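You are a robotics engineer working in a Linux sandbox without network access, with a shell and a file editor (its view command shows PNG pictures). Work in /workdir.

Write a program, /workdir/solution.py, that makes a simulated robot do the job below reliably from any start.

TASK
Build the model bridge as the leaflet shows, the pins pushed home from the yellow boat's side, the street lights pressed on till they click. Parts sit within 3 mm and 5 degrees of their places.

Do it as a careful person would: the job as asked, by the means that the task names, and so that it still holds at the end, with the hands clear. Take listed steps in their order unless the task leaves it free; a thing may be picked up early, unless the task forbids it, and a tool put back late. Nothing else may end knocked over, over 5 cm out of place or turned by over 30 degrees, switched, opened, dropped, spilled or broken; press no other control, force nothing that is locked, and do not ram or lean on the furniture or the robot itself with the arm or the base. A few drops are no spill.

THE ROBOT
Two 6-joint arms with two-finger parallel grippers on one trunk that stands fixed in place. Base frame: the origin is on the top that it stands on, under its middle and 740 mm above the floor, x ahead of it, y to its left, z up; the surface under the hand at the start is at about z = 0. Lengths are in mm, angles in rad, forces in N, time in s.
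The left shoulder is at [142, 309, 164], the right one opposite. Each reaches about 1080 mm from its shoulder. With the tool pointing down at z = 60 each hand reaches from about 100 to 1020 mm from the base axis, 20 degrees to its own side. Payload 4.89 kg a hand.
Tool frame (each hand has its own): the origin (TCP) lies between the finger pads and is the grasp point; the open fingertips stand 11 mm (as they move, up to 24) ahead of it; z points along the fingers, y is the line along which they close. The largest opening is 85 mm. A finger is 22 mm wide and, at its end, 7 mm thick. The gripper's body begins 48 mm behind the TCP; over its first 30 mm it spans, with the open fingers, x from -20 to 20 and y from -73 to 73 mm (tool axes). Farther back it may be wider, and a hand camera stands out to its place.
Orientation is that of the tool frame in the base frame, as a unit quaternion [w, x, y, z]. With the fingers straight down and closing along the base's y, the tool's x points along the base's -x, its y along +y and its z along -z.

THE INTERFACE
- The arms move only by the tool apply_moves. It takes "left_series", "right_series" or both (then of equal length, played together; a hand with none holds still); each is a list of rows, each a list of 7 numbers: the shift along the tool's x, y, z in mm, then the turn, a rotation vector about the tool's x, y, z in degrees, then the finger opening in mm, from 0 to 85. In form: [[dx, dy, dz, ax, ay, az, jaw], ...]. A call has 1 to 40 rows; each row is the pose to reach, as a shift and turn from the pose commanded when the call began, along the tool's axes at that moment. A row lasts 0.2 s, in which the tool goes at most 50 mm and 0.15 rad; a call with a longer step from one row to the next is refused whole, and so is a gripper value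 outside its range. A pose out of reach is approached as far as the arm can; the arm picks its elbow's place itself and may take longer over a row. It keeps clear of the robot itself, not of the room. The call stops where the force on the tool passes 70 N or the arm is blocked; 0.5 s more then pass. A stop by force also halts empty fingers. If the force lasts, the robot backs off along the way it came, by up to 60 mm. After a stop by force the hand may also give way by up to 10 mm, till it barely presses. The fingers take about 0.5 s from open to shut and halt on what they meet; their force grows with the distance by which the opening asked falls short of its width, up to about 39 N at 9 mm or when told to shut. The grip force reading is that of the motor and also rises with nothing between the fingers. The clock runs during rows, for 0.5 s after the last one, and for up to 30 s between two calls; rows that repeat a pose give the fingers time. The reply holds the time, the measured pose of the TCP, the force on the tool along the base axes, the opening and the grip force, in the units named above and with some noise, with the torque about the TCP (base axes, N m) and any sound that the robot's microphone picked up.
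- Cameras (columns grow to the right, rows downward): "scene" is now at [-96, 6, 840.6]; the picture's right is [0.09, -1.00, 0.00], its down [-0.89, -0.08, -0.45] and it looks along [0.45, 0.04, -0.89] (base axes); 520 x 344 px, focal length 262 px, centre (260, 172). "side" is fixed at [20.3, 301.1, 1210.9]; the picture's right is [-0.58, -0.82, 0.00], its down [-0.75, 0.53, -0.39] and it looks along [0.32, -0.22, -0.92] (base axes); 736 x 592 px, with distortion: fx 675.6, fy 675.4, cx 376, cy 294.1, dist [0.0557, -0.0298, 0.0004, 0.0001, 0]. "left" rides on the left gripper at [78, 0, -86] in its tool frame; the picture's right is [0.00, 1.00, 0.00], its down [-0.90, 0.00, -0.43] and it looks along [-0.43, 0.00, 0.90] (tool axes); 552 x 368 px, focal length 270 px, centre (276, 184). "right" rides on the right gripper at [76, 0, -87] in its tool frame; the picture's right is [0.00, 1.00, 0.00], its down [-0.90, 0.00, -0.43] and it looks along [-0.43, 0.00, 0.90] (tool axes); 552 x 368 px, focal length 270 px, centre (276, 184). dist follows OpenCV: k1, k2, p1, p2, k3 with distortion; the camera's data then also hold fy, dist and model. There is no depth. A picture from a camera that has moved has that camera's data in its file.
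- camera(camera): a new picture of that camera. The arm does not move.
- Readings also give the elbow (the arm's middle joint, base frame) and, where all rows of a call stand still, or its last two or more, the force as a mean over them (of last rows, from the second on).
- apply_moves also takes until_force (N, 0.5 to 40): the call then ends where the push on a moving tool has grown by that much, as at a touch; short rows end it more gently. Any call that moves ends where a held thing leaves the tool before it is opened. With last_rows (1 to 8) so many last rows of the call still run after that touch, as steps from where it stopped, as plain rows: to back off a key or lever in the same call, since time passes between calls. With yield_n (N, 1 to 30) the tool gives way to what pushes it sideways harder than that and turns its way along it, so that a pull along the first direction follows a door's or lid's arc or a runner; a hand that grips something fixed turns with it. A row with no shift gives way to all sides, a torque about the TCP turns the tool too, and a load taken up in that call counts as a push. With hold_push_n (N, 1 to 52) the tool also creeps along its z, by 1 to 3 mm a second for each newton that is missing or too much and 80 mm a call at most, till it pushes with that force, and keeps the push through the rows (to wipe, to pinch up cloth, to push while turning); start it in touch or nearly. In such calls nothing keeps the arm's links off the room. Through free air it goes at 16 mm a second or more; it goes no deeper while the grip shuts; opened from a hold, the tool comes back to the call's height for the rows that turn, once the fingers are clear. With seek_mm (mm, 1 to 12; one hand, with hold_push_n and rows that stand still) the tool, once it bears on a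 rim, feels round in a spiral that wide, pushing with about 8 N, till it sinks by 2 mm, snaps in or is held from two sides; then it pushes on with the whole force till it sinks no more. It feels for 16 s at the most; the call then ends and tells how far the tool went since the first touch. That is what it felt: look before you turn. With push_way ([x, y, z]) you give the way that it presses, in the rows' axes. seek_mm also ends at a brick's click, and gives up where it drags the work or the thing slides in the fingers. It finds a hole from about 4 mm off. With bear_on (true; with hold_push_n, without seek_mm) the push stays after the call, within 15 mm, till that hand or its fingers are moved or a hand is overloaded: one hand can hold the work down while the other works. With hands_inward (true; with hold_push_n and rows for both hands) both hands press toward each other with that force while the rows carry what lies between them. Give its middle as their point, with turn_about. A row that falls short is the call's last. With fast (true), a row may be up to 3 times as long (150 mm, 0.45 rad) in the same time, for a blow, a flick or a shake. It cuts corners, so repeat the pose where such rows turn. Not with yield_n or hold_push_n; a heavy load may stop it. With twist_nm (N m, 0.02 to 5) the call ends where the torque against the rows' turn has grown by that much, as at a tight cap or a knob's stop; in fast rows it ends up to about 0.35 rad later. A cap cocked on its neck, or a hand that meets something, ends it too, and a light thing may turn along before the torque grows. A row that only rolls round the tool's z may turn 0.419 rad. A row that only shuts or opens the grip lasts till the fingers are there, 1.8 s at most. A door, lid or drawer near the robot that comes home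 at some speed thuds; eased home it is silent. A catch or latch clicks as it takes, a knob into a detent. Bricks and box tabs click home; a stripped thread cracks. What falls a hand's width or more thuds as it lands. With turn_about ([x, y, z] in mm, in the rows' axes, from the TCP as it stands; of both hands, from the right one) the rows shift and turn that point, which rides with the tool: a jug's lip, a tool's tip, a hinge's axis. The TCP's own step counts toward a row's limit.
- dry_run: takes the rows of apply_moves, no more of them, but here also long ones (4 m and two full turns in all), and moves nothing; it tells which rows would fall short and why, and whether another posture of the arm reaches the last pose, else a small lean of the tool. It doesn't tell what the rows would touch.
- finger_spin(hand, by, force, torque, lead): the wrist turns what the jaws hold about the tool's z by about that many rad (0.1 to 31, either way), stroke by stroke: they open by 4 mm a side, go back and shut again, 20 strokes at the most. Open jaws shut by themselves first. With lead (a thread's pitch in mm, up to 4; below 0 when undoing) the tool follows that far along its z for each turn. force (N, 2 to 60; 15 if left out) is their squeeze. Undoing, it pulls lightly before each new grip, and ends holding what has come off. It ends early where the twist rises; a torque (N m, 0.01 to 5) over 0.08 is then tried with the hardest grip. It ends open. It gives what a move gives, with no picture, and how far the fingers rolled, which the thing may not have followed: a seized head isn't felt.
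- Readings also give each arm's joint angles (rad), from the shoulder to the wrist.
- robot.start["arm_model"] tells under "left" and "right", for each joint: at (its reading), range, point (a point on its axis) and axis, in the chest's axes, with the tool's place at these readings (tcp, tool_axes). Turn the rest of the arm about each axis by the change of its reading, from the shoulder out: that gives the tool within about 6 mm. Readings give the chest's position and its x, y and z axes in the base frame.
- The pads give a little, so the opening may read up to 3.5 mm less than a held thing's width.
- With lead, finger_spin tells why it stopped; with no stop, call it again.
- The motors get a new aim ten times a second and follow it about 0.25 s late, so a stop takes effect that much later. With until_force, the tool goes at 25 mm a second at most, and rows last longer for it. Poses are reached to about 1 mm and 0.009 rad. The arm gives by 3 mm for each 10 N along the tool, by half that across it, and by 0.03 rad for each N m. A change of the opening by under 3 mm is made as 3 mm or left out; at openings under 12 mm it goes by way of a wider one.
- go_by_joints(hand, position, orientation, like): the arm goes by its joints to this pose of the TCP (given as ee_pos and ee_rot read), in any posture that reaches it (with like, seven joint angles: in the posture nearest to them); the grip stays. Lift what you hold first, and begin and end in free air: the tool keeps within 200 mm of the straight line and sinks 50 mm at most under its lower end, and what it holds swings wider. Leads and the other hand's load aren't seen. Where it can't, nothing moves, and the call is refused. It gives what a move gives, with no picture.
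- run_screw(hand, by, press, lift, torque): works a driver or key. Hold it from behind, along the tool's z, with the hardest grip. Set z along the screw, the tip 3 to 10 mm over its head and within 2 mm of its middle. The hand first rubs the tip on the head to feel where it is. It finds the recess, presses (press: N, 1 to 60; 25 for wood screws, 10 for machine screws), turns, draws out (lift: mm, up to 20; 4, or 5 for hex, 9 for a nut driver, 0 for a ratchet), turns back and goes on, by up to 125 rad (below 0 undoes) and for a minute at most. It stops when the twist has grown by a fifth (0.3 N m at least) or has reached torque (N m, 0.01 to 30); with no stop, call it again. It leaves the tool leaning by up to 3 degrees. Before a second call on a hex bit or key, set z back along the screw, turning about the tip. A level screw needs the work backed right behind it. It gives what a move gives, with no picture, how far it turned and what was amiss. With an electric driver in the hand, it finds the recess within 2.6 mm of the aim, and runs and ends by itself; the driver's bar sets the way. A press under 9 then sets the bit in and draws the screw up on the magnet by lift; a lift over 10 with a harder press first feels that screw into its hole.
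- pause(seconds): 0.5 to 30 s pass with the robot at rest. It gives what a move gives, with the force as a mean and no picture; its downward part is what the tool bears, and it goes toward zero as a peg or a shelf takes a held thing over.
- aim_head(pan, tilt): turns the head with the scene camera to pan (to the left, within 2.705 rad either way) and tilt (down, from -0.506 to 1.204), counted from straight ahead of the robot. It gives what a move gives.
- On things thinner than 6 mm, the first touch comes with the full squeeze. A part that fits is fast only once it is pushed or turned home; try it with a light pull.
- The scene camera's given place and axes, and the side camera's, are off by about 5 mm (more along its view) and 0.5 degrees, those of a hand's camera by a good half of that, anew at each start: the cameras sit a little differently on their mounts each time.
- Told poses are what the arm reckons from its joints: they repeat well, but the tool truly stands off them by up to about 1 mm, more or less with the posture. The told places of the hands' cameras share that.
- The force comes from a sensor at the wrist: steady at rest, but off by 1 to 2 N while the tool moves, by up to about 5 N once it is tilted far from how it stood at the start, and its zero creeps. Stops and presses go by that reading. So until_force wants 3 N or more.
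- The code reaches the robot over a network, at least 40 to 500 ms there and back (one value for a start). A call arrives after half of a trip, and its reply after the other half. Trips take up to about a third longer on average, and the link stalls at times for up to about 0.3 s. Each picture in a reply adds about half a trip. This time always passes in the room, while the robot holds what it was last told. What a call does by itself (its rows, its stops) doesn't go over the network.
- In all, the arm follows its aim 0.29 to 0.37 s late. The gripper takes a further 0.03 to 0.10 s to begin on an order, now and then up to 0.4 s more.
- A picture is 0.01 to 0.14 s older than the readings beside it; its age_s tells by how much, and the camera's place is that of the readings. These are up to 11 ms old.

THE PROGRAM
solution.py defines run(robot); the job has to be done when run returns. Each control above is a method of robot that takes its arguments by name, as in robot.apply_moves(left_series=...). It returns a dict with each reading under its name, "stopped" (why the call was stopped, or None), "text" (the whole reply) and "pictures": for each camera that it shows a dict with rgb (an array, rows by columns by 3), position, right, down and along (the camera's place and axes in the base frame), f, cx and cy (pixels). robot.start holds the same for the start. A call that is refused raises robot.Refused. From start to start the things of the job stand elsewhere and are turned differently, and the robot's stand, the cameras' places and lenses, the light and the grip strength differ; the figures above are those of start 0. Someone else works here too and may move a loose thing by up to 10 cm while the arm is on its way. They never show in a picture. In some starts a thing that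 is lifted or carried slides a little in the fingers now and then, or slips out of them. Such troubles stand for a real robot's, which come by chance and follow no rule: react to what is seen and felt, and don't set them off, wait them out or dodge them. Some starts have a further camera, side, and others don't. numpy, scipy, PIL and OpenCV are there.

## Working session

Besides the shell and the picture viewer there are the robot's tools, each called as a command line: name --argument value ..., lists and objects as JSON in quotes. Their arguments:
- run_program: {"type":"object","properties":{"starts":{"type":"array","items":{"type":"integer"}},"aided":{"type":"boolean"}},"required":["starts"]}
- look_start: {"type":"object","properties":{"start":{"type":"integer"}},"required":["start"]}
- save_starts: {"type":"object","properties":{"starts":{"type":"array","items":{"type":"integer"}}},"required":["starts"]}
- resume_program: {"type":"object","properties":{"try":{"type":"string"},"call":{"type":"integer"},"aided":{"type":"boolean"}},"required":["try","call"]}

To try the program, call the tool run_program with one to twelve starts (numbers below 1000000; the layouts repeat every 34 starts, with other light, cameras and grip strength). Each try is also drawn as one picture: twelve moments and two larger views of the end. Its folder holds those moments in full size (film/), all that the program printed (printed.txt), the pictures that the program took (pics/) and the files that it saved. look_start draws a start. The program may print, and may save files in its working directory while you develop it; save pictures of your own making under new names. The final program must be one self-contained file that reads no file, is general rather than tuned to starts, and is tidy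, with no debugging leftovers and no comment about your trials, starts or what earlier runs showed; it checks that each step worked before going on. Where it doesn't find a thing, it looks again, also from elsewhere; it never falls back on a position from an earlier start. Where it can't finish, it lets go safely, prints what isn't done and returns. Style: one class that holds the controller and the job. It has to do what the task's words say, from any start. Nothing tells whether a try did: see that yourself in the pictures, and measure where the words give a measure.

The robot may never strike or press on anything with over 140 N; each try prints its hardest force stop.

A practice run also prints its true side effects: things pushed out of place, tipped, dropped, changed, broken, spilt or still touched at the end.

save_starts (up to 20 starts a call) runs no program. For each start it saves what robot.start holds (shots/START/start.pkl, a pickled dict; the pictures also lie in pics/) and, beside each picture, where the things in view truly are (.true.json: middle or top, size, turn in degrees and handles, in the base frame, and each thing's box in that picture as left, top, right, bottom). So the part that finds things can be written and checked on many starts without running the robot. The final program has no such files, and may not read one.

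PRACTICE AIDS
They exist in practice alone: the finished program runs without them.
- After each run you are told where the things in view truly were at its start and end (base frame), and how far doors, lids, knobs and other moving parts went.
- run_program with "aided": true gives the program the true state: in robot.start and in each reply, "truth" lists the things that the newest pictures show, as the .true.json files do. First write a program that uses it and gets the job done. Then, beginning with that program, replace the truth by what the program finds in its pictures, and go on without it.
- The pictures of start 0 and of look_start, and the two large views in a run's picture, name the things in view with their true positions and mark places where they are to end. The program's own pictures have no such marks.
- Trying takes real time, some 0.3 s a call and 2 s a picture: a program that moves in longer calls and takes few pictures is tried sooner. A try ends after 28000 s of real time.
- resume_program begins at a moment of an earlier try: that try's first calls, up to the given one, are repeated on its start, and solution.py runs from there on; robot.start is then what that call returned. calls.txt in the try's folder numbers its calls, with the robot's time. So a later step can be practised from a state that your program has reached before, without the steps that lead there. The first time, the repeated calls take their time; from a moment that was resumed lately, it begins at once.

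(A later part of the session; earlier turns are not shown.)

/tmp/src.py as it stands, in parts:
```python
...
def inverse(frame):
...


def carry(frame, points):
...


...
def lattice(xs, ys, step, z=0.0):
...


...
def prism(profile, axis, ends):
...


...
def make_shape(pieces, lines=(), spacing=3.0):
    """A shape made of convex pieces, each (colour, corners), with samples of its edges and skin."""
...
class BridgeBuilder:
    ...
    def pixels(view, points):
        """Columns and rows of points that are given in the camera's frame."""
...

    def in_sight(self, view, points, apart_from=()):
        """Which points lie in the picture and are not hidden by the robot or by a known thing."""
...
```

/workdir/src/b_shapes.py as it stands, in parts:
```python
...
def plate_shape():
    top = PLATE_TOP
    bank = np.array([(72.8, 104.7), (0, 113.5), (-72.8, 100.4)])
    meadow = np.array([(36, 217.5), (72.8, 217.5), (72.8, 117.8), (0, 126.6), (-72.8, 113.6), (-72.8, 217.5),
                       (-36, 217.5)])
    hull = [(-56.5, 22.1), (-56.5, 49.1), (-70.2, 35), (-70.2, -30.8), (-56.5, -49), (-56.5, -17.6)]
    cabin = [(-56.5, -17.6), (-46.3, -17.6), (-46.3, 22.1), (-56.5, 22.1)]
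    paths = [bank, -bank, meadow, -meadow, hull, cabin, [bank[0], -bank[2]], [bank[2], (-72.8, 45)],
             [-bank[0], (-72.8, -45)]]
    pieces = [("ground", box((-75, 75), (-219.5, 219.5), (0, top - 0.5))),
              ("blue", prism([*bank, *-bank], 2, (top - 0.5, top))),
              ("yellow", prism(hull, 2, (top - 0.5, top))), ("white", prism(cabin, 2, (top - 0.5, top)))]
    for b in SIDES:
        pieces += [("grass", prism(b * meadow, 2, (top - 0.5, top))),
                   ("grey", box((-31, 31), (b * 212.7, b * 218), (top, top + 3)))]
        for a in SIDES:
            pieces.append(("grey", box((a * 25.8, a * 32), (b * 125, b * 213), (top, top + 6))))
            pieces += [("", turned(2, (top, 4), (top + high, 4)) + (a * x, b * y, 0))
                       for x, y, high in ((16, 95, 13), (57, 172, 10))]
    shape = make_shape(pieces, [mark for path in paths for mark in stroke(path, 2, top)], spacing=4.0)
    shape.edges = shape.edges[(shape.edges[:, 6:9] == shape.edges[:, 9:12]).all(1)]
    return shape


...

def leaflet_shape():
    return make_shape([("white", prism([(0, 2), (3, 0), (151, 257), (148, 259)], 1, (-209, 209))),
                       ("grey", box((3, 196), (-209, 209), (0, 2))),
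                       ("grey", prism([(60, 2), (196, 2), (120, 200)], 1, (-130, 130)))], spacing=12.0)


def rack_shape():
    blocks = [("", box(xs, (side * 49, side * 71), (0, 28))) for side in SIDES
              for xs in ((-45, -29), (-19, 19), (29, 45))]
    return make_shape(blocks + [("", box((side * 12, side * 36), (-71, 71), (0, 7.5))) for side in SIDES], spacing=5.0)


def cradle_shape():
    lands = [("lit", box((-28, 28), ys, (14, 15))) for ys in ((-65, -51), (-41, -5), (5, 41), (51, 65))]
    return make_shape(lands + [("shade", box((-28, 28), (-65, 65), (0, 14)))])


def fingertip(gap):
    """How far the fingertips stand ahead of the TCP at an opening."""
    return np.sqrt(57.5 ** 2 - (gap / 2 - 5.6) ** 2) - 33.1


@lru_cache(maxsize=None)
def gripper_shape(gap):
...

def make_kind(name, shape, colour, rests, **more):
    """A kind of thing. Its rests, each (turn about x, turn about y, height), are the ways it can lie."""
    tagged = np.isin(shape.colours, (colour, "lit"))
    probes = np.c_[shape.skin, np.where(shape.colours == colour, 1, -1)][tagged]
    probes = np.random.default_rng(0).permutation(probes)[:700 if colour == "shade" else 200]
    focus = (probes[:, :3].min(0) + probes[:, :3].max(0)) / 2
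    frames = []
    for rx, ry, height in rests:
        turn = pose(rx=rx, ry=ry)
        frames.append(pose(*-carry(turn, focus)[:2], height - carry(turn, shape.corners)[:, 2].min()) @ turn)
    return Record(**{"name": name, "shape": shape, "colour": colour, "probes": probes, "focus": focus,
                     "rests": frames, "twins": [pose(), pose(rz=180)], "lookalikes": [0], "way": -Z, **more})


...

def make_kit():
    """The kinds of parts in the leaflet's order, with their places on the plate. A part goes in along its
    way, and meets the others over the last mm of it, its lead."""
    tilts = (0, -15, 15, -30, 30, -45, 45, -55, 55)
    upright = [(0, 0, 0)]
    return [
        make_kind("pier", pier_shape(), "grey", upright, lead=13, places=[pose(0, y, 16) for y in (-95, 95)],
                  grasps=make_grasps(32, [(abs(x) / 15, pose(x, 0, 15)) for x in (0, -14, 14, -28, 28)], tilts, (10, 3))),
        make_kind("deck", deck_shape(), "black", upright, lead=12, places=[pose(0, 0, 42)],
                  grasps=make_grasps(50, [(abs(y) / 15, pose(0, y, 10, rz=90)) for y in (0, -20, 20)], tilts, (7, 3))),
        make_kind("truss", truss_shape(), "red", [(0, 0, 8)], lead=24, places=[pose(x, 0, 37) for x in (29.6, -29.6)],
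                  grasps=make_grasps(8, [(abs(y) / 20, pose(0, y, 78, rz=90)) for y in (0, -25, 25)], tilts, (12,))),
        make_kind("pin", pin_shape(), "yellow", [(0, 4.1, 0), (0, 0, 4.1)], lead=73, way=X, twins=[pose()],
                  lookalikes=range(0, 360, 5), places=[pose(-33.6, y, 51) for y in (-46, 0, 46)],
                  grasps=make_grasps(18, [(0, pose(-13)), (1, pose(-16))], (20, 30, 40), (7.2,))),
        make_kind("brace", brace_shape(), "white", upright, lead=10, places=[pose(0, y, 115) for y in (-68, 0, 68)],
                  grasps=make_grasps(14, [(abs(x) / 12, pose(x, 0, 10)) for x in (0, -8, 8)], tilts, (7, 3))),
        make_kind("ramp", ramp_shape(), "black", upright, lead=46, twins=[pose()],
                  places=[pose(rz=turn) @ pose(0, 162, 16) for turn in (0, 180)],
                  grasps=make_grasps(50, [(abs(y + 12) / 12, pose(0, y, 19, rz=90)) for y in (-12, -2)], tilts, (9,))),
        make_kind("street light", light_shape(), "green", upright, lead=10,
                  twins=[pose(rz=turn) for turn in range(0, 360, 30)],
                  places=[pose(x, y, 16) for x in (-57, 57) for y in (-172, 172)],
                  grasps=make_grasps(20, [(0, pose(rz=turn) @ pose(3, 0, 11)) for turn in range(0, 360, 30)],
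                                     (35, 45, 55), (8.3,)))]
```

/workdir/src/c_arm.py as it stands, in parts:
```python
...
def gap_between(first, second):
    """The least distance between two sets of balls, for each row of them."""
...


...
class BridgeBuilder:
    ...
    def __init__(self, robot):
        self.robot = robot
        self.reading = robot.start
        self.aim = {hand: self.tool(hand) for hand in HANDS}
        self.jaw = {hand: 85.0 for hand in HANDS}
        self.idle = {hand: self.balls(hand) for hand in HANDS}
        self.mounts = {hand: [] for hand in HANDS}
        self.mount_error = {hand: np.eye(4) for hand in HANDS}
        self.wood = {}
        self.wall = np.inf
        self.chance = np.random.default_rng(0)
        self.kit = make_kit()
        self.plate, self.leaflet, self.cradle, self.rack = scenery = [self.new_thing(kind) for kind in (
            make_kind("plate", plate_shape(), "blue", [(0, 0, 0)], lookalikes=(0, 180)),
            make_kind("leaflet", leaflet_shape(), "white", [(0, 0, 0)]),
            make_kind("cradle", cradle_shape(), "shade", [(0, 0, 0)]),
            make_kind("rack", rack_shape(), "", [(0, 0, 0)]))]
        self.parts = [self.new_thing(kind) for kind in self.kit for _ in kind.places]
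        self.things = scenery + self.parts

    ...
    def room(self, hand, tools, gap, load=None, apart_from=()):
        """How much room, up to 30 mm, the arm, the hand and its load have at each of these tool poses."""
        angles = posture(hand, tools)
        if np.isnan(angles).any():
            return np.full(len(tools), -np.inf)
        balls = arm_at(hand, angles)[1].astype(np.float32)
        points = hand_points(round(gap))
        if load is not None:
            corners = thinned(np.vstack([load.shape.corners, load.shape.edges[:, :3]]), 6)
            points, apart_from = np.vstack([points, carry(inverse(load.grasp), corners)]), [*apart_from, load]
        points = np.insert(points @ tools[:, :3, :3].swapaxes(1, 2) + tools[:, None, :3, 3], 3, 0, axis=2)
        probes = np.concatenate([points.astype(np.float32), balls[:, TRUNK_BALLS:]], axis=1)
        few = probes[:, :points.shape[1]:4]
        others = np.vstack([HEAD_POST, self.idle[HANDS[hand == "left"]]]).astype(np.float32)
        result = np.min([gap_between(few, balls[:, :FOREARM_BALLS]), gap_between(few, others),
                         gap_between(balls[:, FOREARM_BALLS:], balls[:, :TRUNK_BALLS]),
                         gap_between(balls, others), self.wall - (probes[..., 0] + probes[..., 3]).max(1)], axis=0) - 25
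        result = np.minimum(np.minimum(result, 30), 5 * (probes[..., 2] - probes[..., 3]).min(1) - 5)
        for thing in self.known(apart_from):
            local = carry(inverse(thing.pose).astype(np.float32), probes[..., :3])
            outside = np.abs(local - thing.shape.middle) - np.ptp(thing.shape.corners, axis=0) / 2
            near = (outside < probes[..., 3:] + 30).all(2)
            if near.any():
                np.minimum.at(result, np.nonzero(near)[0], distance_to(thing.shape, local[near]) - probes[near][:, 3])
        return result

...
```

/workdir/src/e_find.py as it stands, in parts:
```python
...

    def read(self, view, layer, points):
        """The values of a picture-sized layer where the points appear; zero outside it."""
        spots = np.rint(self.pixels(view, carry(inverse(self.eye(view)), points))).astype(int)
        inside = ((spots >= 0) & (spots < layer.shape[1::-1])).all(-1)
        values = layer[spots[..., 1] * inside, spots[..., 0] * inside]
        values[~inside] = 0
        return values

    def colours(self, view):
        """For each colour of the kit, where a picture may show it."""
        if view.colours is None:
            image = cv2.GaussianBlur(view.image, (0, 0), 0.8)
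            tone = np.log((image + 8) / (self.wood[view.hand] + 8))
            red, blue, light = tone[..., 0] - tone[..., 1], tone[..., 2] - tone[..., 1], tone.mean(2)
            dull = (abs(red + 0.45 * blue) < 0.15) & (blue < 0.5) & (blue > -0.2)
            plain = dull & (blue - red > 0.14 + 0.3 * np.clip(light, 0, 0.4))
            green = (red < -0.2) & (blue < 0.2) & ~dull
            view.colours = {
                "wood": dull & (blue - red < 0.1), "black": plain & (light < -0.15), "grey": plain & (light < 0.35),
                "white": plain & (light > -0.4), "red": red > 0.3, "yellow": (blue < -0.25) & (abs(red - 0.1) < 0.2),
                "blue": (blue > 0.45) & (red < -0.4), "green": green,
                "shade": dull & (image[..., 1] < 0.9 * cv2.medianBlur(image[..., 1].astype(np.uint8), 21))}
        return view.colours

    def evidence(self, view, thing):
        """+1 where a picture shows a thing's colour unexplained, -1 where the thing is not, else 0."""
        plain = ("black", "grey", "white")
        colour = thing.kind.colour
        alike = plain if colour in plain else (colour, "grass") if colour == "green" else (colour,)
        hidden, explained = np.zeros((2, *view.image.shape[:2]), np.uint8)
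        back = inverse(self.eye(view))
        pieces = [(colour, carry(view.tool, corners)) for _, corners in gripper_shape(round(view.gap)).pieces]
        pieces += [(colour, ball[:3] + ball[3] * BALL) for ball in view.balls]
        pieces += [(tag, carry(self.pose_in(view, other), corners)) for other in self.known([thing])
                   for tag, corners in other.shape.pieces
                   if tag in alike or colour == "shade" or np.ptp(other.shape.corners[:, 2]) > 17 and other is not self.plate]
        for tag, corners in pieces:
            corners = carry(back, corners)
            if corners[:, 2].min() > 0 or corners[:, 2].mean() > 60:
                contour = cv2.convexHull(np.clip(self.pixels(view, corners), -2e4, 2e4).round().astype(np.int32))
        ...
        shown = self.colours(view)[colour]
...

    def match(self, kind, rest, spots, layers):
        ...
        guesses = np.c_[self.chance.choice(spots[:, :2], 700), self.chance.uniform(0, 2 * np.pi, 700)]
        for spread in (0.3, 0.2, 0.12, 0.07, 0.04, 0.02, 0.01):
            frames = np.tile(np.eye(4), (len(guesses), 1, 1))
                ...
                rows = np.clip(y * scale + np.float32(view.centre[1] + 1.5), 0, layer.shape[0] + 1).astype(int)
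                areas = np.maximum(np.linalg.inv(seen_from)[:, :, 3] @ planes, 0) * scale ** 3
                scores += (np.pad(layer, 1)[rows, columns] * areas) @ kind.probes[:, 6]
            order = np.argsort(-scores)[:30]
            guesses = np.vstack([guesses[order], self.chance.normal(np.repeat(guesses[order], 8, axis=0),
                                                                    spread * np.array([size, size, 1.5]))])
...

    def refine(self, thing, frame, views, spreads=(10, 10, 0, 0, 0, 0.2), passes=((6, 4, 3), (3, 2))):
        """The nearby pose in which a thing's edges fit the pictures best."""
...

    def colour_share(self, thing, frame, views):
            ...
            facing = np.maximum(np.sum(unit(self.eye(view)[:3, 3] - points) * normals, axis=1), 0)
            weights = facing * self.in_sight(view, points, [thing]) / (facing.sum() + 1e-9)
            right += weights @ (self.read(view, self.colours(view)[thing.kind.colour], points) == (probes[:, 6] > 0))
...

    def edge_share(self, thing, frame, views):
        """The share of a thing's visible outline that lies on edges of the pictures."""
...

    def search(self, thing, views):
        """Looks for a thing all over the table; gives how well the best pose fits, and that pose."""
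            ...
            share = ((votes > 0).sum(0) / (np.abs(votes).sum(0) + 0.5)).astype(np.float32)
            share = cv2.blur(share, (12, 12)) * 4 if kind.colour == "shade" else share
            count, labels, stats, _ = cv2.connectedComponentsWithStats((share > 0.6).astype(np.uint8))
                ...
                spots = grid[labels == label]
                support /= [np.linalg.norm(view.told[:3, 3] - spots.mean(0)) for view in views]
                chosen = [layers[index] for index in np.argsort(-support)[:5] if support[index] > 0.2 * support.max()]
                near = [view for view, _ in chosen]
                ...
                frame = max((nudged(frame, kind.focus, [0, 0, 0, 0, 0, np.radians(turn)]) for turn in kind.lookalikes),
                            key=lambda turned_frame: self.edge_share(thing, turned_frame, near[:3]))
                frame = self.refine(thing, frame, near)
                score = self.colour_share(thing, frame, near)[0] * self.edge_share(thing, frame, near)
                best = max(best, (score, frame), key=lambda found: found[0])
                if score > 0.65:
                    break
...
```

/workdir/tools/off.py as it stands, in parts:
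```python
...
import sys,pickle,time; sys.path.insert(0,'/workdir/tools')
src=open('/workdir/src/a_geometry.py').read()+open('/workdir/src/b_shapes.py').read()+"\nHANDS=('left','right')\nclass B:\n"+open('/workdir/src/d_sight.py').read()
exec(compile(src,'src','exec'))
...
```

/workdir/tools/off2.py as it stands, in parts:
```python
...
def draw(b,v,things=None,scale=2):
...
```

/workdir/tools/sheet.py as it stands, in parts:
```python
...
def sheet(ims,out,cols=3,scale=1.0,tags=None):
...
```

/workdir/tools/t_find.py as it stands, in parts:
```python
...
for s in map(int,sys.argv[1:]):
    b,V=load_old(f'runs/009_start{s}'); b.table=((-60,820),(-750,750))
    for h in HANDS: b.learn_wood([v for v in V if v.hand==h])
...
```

```bash
cd /workdir; python - <<'E'
s=open('src/b_shapes.py').read()
s=s.replace('def make_kind(name, shape, colour, rests, **more):','def make_kind(name, shape, colour, rests, mark=None, **more):')
s=s.replace('''"probes": probes, "focus": focus,
''','''"probes": probes, "focus": focus,
                     "mark": mark, "marks": shape.skin[shape.colours == str(mark), :3],
''')
open('src/b_shapes.py','w').write(s)
s=open('src/c_arm.py').read()
s=s.replace('"blue", [(0, 0, 0)], lookalikes','"blue", [(0, 0, 0)], mark="yellow", lookalikes')
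s=s.replace("self.wall = np.inf","self.table = None").replace("self.wall - (probes","wall - (probes").replace("        result = np.min([gap_between(few","        wall = self.table[0][1] if self.table else np.inf\n        result = np.min([gap_between(few")
open('src/c_arm.py','w').write(s)
s=open('src/e_find.py').read()
s=s.replace('''    def read(self''','''    def find_table(self, views):
        grid = lattice((-200, 1000), (-900, 900), 8)
        wood = sum(self.read(view, self.colours(view)["wood"].astype(int), grid) for view in views)
        wood = cv2.morphologyEx((wood > 0).astype(np.uint8), cv2.MORPH_OPEN, np.ones((5, 5)))
        _, labels, stats, _ = cv2.connectedComponentsWithStats(wood)
        cells = grid[labels == 1 + stats[1:, 4].argmax()]
        self.table = [tuple(np.percentile(cells[:, axis], (0.5, 99.5))) for axis in (0, 1)]

    def read(self''')
s=s.replace('''    def search(self''','''    def mark_share(self, thing, frame, views):
        """How well the pictures show the mark that tells which way round a thing is."""
        if thing.kind.mark is None:
            return 1.0
        points = carry(frame, thing.kind.marks)
        hits = [self.read(view, self.colours(view)[thing.kind.mark], points[self.in_sight(view, points, [thing])])
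                for view in views]
        return min(1.0, 0.5 + np.concatenate([[0.5], *hits]).mean())

    def search(self''')
s=s.replace('''key=lambda turned_frame: self.edge_share(thing, turned_frame, near[:3]))''','''key=lambda way: self.edge_share(thing, way, near[:3]) * self.mark_share(thing, way, near))''')
s=s.replace('''self.edge_share(thing, frame, near)
                best''','''self.edge_share(thing, frame, near)
                score *= self.mark_share(thing, frame, near)
                best''')
s=s.replace('cv2.blur(share, (12, 12)) * 4','cv2.blur(share, (14, 14)) * 7')
open('src/e_find.py','w').write(s)
E
sed -i 's/; b.table=((-60,820),(-750,750))//; s/^    TT=/    b.find_table(V); print(b.table)\n    TT=/' tools/t_find.py
python tools/t_find.py 0 14 25 31 | awk '!/err 0\.|err 1\.[0-4]/'
```

```text
[(np.float64(-40.0), np.float64(784.0)), (np.float64(-588.0), np.float64(612.0))]
plate 0.44 [315.49  14.93   0.  ] 0.0 err 0 t 0.9
leaflet 0.47 [554.   120.03   0.  ] -2.0 err 0 t 0.3
street light 0.86 [ 584.39 -352.55    0.  ] 1.0 err 174.2 t 0.6
cradle 0.12 [403.3  240.15   0.  ] -160.0 err 0 t 1.6
[(np.float64(-40.0), np.float64(784.0)), (np.float64(-588.0), np.float64(612.0))]
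plate 0.23 [322.48  14.     0.  ] -11.0 err 0 t 0.8
leaflet 0.44 [515.76 616.01   0.  ] 88.0 err 0 t 0.3
truss 0.59 [479.86 399.94   8.  ] -168.0 err 2.8 t 0.3
truss 0.58 [433.31 390.36   8.  ] 12.0 err 2.8 t 0.2
deck 0.54 [167.03 -50.8    0.  ] 13.0 err 3.2 t 0.5
ramp 0.55 [ 563.07 -387.7     0.  ] -44.0 err 2.5 t 0.4
pier 0.39 [491.35 140.01   0.  ] 94.0 err 3.5 t 0.9
pin 0.51 [ 285.49 -345.43   12.97] 4.0 err 2.2 t 4.7
pin 0.54 [ 413.79 -542.22    8.94] 164.0 err 2.6 t 3.5
pin 0.45 [ 152.23 -231.37    8.94] -173.0 err 3.8 t 3.1
brace 0.47 [ 229.45 -373.55    0.  ] 108.0 err 1.5 t 0.8
brace 0.47 [ 590.   -294.53    0.  ] -165.0 err 1.8 t 0.7
brace 0.41 [ 467.33 -223.99    0.  ] -136.0 err 3.0 t 0.7
street light 0.65 [ 392.56 -363.73    0.  ] 156.0 err 3.6 t 0.9
street light 0.56 [264.48 381.52   0.  ] -122.0 err 1.6 t 0.8
street light 0.56 [ 385.09 -441.05    0.  ] 133.0 err 74.6 t 0.7
cradle 0.19 [398.52 382.14   0.  ] 11.0 err 0 t 1.3
[(np.float64(-48.0), np.float64(792.0)), (np.float64(-492.0), np.float64(716.0))]
plate 0.59 [315.33 114.41   0.  ] 0.0 err 0 t 0.9
leaflet 0.39 [573.95 274.26   0.  ] -6.0 err 0 t 0.3
deck 0.67 [488.43 157.26   0.  ] 173.0 err 7.8 t 0.3
street light 0.8 [ 375.56 -321.74    0.  ] -106.0 err 98.4 t 0.4
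cradle 0.72 [ 318.3  -224.93    0.  ] 172.0 err 0 t 0.3
[(np.float64(-48.0), np.float64(792.0)), (np.float64(-684.0), np.float64(516.0))]
plate 0.56 [315.7  -85.56   0.  ] 0.0 err 0 t 0.9
leaflet 0.69 [523.09 519.26   0.  ] 90.0 err 0 t 0.2
pin 0.66 [ 216.34 -492.15    8.94] -151.0 err 1.9 t 3.4
brace 0.84 [ 439.28 -615.4     0.  ] 106.0 err 1.6 t 0.3
street light 0.73 [ 596.54 -480.26    0.  ] 99.0 err 261.5 t 0.4
street light 0.64 [ 346.1  -556.99    0.  ] 23.0 err 2.0 t 0.5
cradle 0.19 [ 531.57 -160.67    0.  ] 90.0 err 0 t 1.4
```

```bash
cd /workdir; python - <<'E'
s=open('src/b_shapes.py').read()
s=s.replace('("blue", prism([*bank','("print", prism([*bank').replace('("grass", prism','("print", prism')
open('src/b_shapes.py','w').write(s)
s=open('src/c_arm.py').read()
s=s.replace('"blue", [(0, 0, 0)], mark','"print", [(0, 0, 0)], mark')
open('src/c_arm.py','w').write(s)
s=open('src/e_find.py').read()
s=s.replace('"blue": (blue > 0.45) & (red < -0.4), "green": green','"green": green, "print": green | (blue > 0.45) & (red < -0.4)').replace('(colour, "grass")','(colour, "print")')
s=s.replace('''        back = inverse(self.eye(view))
        pieces''','''        back = inverse(self.eye(view))
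        if colour in plain:
            cells = carry(back, lattice(*self.table, 10).reshape(-1, 3))
            explained[:] = 1
            cv2.fillConvexPoly(explained, cv2.convexHull(self.pixels(view, cells[cells[:, 2] > 30]).astype(np.int32)), 0)
        pieces''')
s=s.replace("for spread in (0.3, 0.2, 0.12, 0.07, 0.04, 0.02, 0.01):","for spread, kept in zip(np.geomspace(0.3, 0.008, 11), np.geomspace(40, 4, 11).astype(int)):")
s=s.replace("[:30]\n","[:kept]\n").replace("np.repeat(guesses[order], 8, axis=0)","guesses[np.resize(order, 200)]")
a=s.index("            share = cv2.blur(share, (14"); e=s.index("                support /=")
s=s[:a]+'''            width = np.sqrt(ConvexHull(points[:, :2]).volume)
            density = cv2.GaussianBlur(share ** 2, (0, 0), width / 14)
            for _ in range(6):
                peak = np.unravel_index(density.argmax(), density.shape)
                if density[peak] < 0.03:
                    break
                around = np.linalg.norm(grid - grid[peak], axis=2) < 0.6 * width + 8
                density[around] = 0
                around &= share >= 0.6 * share[around].max()
                spots, support = grid[around], (votes[:, around] != 0).mean(1)
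'''+s[e:]
open('src/e_find.py','w').write(s)
E
python tools/t_find.py 0 14 25 31 | awk '!/err 0\.|err 1\.[0-4]/'
```

```text
[(np.float64(-40.0), np.float64(784.0)), (np.float64(-588.0), np.float64(612.0))]
plate 0.56 [315.49  14.93   0.  ] 0.0 err 0 t 1.8
leaflet 0.48 [553.86 116.29   0.  ] -2.0 err 0 t 0.7
brace 0.29 [ 585.84 -163.77    0.  ] -13.0 err 192.5 t 0.7
street light 0.86 [ 584.36 -352.56    0.  ] -34.0 err 174.2 t 0.7
street light 0.26 [567.95   5.36   0.  ] 170.0 err 399.8 t 0.8
cradle 0.23 [441.13 -90.26   0.  ] -90.0 err 0 t 1.4
[(np.float64(-40.0), np.float64(784.0)), (np.float64(-588.0), np.float64(612.0))]
plate 0.51 [315.7   15.11   0.  ] -0.0 err 0 t 1.8
leaflet 0.51 [562.14  87.7    0.  ] -5.0 err 0 t 0.8
pin 0.7 [ 289.25 -346.3    12.97] 6.0 err 1.7 t 1.9
street light 0.24 [568.47 -24.56   0.  ] -152.0 err 384.3 t 0.7
street light 0.9 [ 386.86 -444.46    0.  ] 33.0 err 77.8 t 0.3
street light none
cradle 0.25 [ 428.61 -151.54    0.  ] -1.0 err 0 t 1.4
[(np.float64(-48.0), np.float64(792.0)), (np.float64(-492.0), np.float64(716.0))]
plate 0.59 [315.33 114.41   0.  ] 0.0 err 0 t 1.8
leaflet 0.48 [573.41 266.13   0.  ] -6.0 err 0 t 0.7
street light 0.82 [ 375.56 -321.73    0.  ] -64.0 err 98.4 t 0.5
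street light 0.15 [577.84 149.9    0.  ] 147.0 err 418.2 t 0.6
cradle 0.16 [425.34 132.76   0.  ] 174.0 err 0 t 1.2
[(np.float64(-48.0), np.float64(792.0)), (np.float64(-684.0), np.float64(516.0))]
plate 0.58 [315.7  -85.56   0.  ] 0.0 err 0 t 1.7
leaflet 0.46 [588.88  -3.83   0.  ] -0.0 err 0 t 0.7
pier 0.24 [ 600.78 -226.05    0.  ] 118.0 err 437.7 t 0.8
pin 0.66 [ 216.33 -492.15    8.94] -151.0 err 1.9 t 3.3
brace 0.84 [ 439.28 -615.4     0.  ] 106.0 err 1.6 t 0.7
brace 0.33 [ 634.21 -286.46    0.  ] -4.0 err 67.5 t 0.7
street light 0.14 [ 610.83 -254.5     0.  ] 179.0 err 400.5 t 0.8
street light 0.15 [ 606.23 -112.34    0.  ] -170.0 err 486.9 t 0.7
cradle 0.63 [ 319.48 -416.46    0.  ] -0.0 err 0 t 1.3
```

```bash
cd /workdir; python - <<'E'
s=open('src/b_shapes.py').read()
a=s.index('def leaflet_shape'); e=s.index('def rack_shape')
s=s[:a]+s[a:e].replace('"white"','"paper"').replace('"grey"','"paper"')+s[e:]
open('src/b_shapes.py','w').write(s)
s=open('src/c_arm.py').read()
s=s.replace('leaflet_shape(), "white"','leaflet_shape(), "paper"')
open('src/c_arm.py','w').write(s)
s=open('src/e_find.py').read()
s=s.replace('''plain = ("black", "grey", "white")''','''plain = ("black", "grey", "white", "paper")''').replace('''(colour, "print") if colour == "green" else (colour,)''','''(colour, "paper", "print" if colour == "green" else colour)''')
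s=s.replace('''            view.colours = {
                "wood": dull & (blue - red < 0.1), ''','''            wood = dull & ~plain
            view.colours = {
                "wood": wood & (blue - red < 0.1), "paper": ~wood, ''')
open('src/e_find.py','w').write(s)
E
cat >> tools/t_find.py <<'E'
    ims=globals().get('ims',[])+[draw(b,V[i],scale=1) for i in (1,3,11,10)]
sheet(ims,'v/a.png',4,.8)
E
python tools/t_find.py 0 14 25 31 | awk '!/err 0\.|err 1\.[0-4]/'
```

```text
[(np.float64(-40.0), np.float64(784.0)), (np.float64(-588.0), np.float64(612.0))]
plate 0.56 [315.49  14.93   0.  ] 0.0 err 0 t 1.8
leaflet 0.8 [550.01  34.85   0.  ] -3.0 err 0 t 0.5
street light 0.86 [ 584.36 -352.57    0.  ] -32.0 err 174.2 t 0.2
cradle 0.23 [441.11 -90.24   0.  ] -90.0 err 0 t 1.2
[(np.float64(-40.0), np.float64(784.0)), (np.float64(-588.0), np.float64(612.0))]
plate 0.51 [315.7   15.11   0.  ] -0.0 err 0 t 1.9
leaflet 0.76 [555.4   14.43   0.  ] -5.0 err 0 t 0.2
deck 0.68 [165.74 -47.2    0.  ] 13.0 err 6.9 t 0.5
pin 0.7 [ 289.25 -346.3    12.97] 6.0 err 1.7 t 2.0
street light 0.9 [ 386.86 -444.46    0.  ] 33.0 err 77.8 t 0.2
cradle 0.13 [ 433.31 -196.16    0.  ] 131.0 err 0 t 1.3
[(np.float64(-48.0), np.float64(792.0)), (np.float64(-492.0), np.float64(716.0))]
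plate 0.59 [315.33 114.41   0.  ] 0.0 err 0 t 1.8
leaflet 0.81 [565.31 185.61   0.  ] -6.0 err 0 t 0.5
street light 0.81 [ 375.56 -321.74    0.  ] -109.0 err 98.4 t 0.3
cradle 0.17 [423.8  109.72   0.  ] 174.0 err 0 t 1.4
[(np.float64(-48.0), np.float64(792.0)), (np.float64(-684.0), np.float64(516.0))]
plate 0.58 [315.7  -85.56   0.  ] 0.0 err 0 t 1.9
leaflet 0.16 [ 448.67 -229.7     0.  ] 76.0 err 0 t 0.8
pin 0.66 [ 216.33 -492.15    8.94] -151.0 err 1.9 t 5.3
brace 0.41 [594.46  79.45   0.  ] -90.0 err 435.2 t 0.8
brace 0.38 [597.37  -5.72   0.  ] -94.0 err 350.1 t 0.7
brace 0.32 [703.71 -24.02   0.  ] -135.0 err 337.5 t 0.8
street light 0.73 [ 596.54 -480.24    0.  ] 99.0 err 261.5 t 0.3
street light 0.63 [ 346.1  -556.98    0.  ] -137.0 err 2.0 t 0.4
cradle 0.15 [ 765.9  -278.54    0.  ] -27.0 err 0 t 1.0
```

View /workdir/v/a.png

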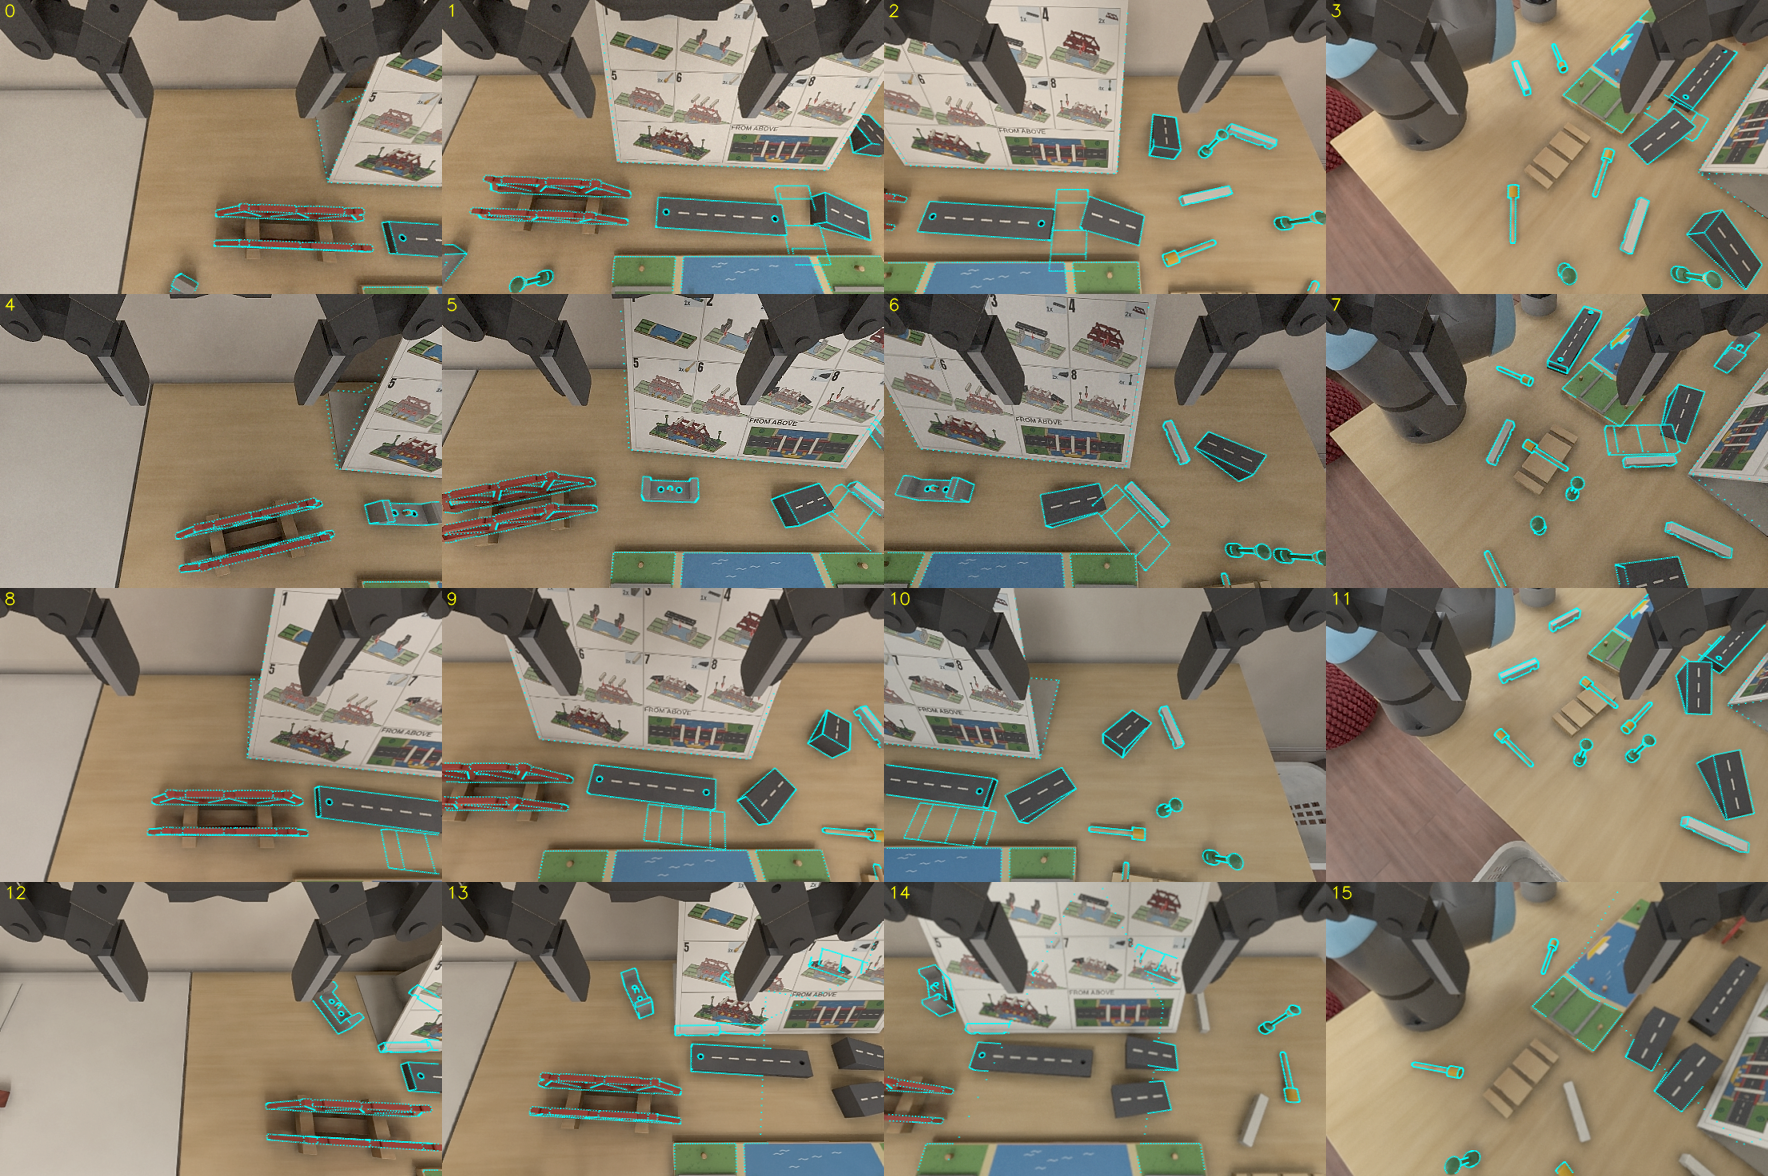

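```bash
cd /workdir; python - <<'E'
s=open('src/b_shapes.py').read()
a=s.index('def cradle_shape'); e=s.index('def fingertip')
s=s[:a]+'''def cradle_shape():
    lands = [("", box((-28, 28), ys, (9, 15))) for ys in ((-65, -51), (-41, -5), (5, 41), (51, 65))]
    return make_shape(lands + [("", box((-28, 28), (-65, 65), (0, 9)))])


def flat_pattern(xs, ys, z, step, coloured):
    """Probes on a level area: +1 where it should show a thing's colour and -1 where not."""
    return np.array([[x, y, z, *Z, 1 if coloured(x, y) else -1] for x, y, _ in lattice(xs, ys, step).reshape(-1, 3)])


'''+s[e:]
a=s.index('def make_kind'); e=s.index('    focus = ')
s=s[:a]+'''def make_kind(name, shape, colour, rests=((0, 0, 0),), mark=None, probes=None, **more):
    """A kind of thing. Its rests, each (turn about x, turn about y, height), are the ways it can lie."""
    if probes is None:
        probes = np.insert(np.random.default_rng(0).permutation(shape.skin[shape.colours == colour])[:240], 6, 1, axis=1)
'''+s[e:]
s=s.replace('def make_kit','''def make_scenery():
    foot = flat_pattern((-21, 190), (-231, 232), 0, 14, lambda x, y: x > 0 and abs(y) < 209)
    grooves = flat_pattern((-24, 25), (-60, 61), 13, 4, lambda x, y: abs((y + 23) % 46 - 23) < 5)
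    grooves[:, 6] -= grooves[:, 6].mean()
    return [make_kind("plate", plate_shape(), "print", mark="yellow", lookalikes=(0, 180)),
            make_kind("leaflet", leaflet_shape(), "paper", probes=foot),
            make_kind("cradle", cradle_shape(), "shade", probes=grooves), make_kind("rack", rack_shape(), "")]


def make_kit''')
open('src/b_shapes.py','w').write(s)
s=open('src/c_arm.py').read()
a=s.index('        self.plate, self.leaflet'); e=s.index('        self.parts =')
s=s[:a]+"        self.plate, self.leaflet, self.cradle, self.rack = scenery = [*map(self.new_thing, make_scenery())]\n"+s[e:]
open('src/c_arm.py','w').write(s)
s=open('src/e_find.py').read()
s=s.replace('''0.9 * cv2.medianBlur(image[..., 1].astype(np.uint8), 21))}''','''0.88 * cv2.morphologyEx(image[..., 1], cv2.MORPH_CLOSE, np.ones((11, 11))))}''')
s=s.replace('''areas = np.maximum(np.linalg.inv(seen_from)[:, :, 3] @ planes, 0) * scale ** 3''','''areas = np.maximum(np.linalg.inv(seen_from)[:, :, 3] @ planes, 0) / np.sqrt(x * x + y * y + z * z)''')
s=s.replace('''                support /= [np''','''                support /= [np''').replace("np.argsort(-support)[:5]","np.argsort(-support)[:5 + int(width / 50)]").replace("> 0.2 * support.max()","> 0.1 * support.max()")
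s=s.replace('''weights = facing * self.in_sight''','''facing *= np.abs(probes[:, 6])
            weights = facing * self.in_sight''')
s=s.replace("passes=((6, 4, 3), (3, 2))","passes=((8, 6, 4), (3, 2))")
open('src/e_find.py','w').write(s)
E
python tools/t_find.py 0 14 25 31 | awk '!/err 0\.|err 1\.[0-4]/'
```

```text
[(np.float64(-40.0), np.float64(784.0)), (np.float64(-588.0), np.float64(612.0))]
plate 0.54 [315.49  14.93   0.  ] 0.0 err 0 t 2.6
leaflet 0.72 [550.24  34.98   0.  ] -2.0 err 0 t 0.5
street light 0.86 [ 584.36 -352.56    0.  ] -34.0 err 174.2 t 0.2
cradle 0.69 [ 320.41 -315.35    0.  ] -0.0 err 0 t 0.3
[(np.float64(-40.0), np.float64(784.0)), (np.float64(-588.0), np.float64(612.0))]
plate 0.5 [315.7   15.11   0.  ] -0.0 err 0 t 2.4
leaflet 0.72 [554.6    7.23   0.  ] -5.0 err 0 t 0.4
pin 0.69 [ 289.27 -346.3    12.97] 6.0 err 1.8 t 1.7
street light 0.9 [ 386.87 -444.46    0.  ] 33.0 err 77.8 t 0.2
cradle 0.68 [ 318.28 -342.65    0.  ] -174.0 err 0 t 0.6
[(np.float64(-48.0), np.float64(792.0)), (np.float64(-492.0), np.float64(716.0))]
plate 0.61 [315.32 114.41   0.  ] 0.0 err 0 t 2.7
leaflet 0.77 [565.45 185.67   0.  ] -6.0 err 0 t 0.6
street light 0.82 [ 375.56 -321.74    0.  ] -64.0 err 98.4 t 0.2
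cradle 0.12 [784.56  -4.12   0.  ] 88.0 err 0 t 0.8
[(np.float64(-48.0), np.float64(792.0)), (np.float64(-684.0), np.float64(516.0))]
plate 0.58 [315.7  -85.56   0.  ] 0.0 err 0 t 2.7
leaflet 0.67 [588.99 -84.29   0.  ] 0.0 err 0 t 0.5
pin 0.66 [ 216.33 -492.16    8.94] -151.0 err 1.9 t 5.0
brace 0.85 [ 439.28 -615.4     0.  ] 106.0 err 1.6 t 0.2
street light 0.73 [ 596.54 -480.26    0.  ] 99.0 err 261.5 t 0.3
street light 0.64 [ 346.08 -556.97    0.  ] 89.0 err 2.0 t 0.5
cradle 0.65 [ 319.84 -416.15    0.  ] 179.0 err 0 t 0.5
```

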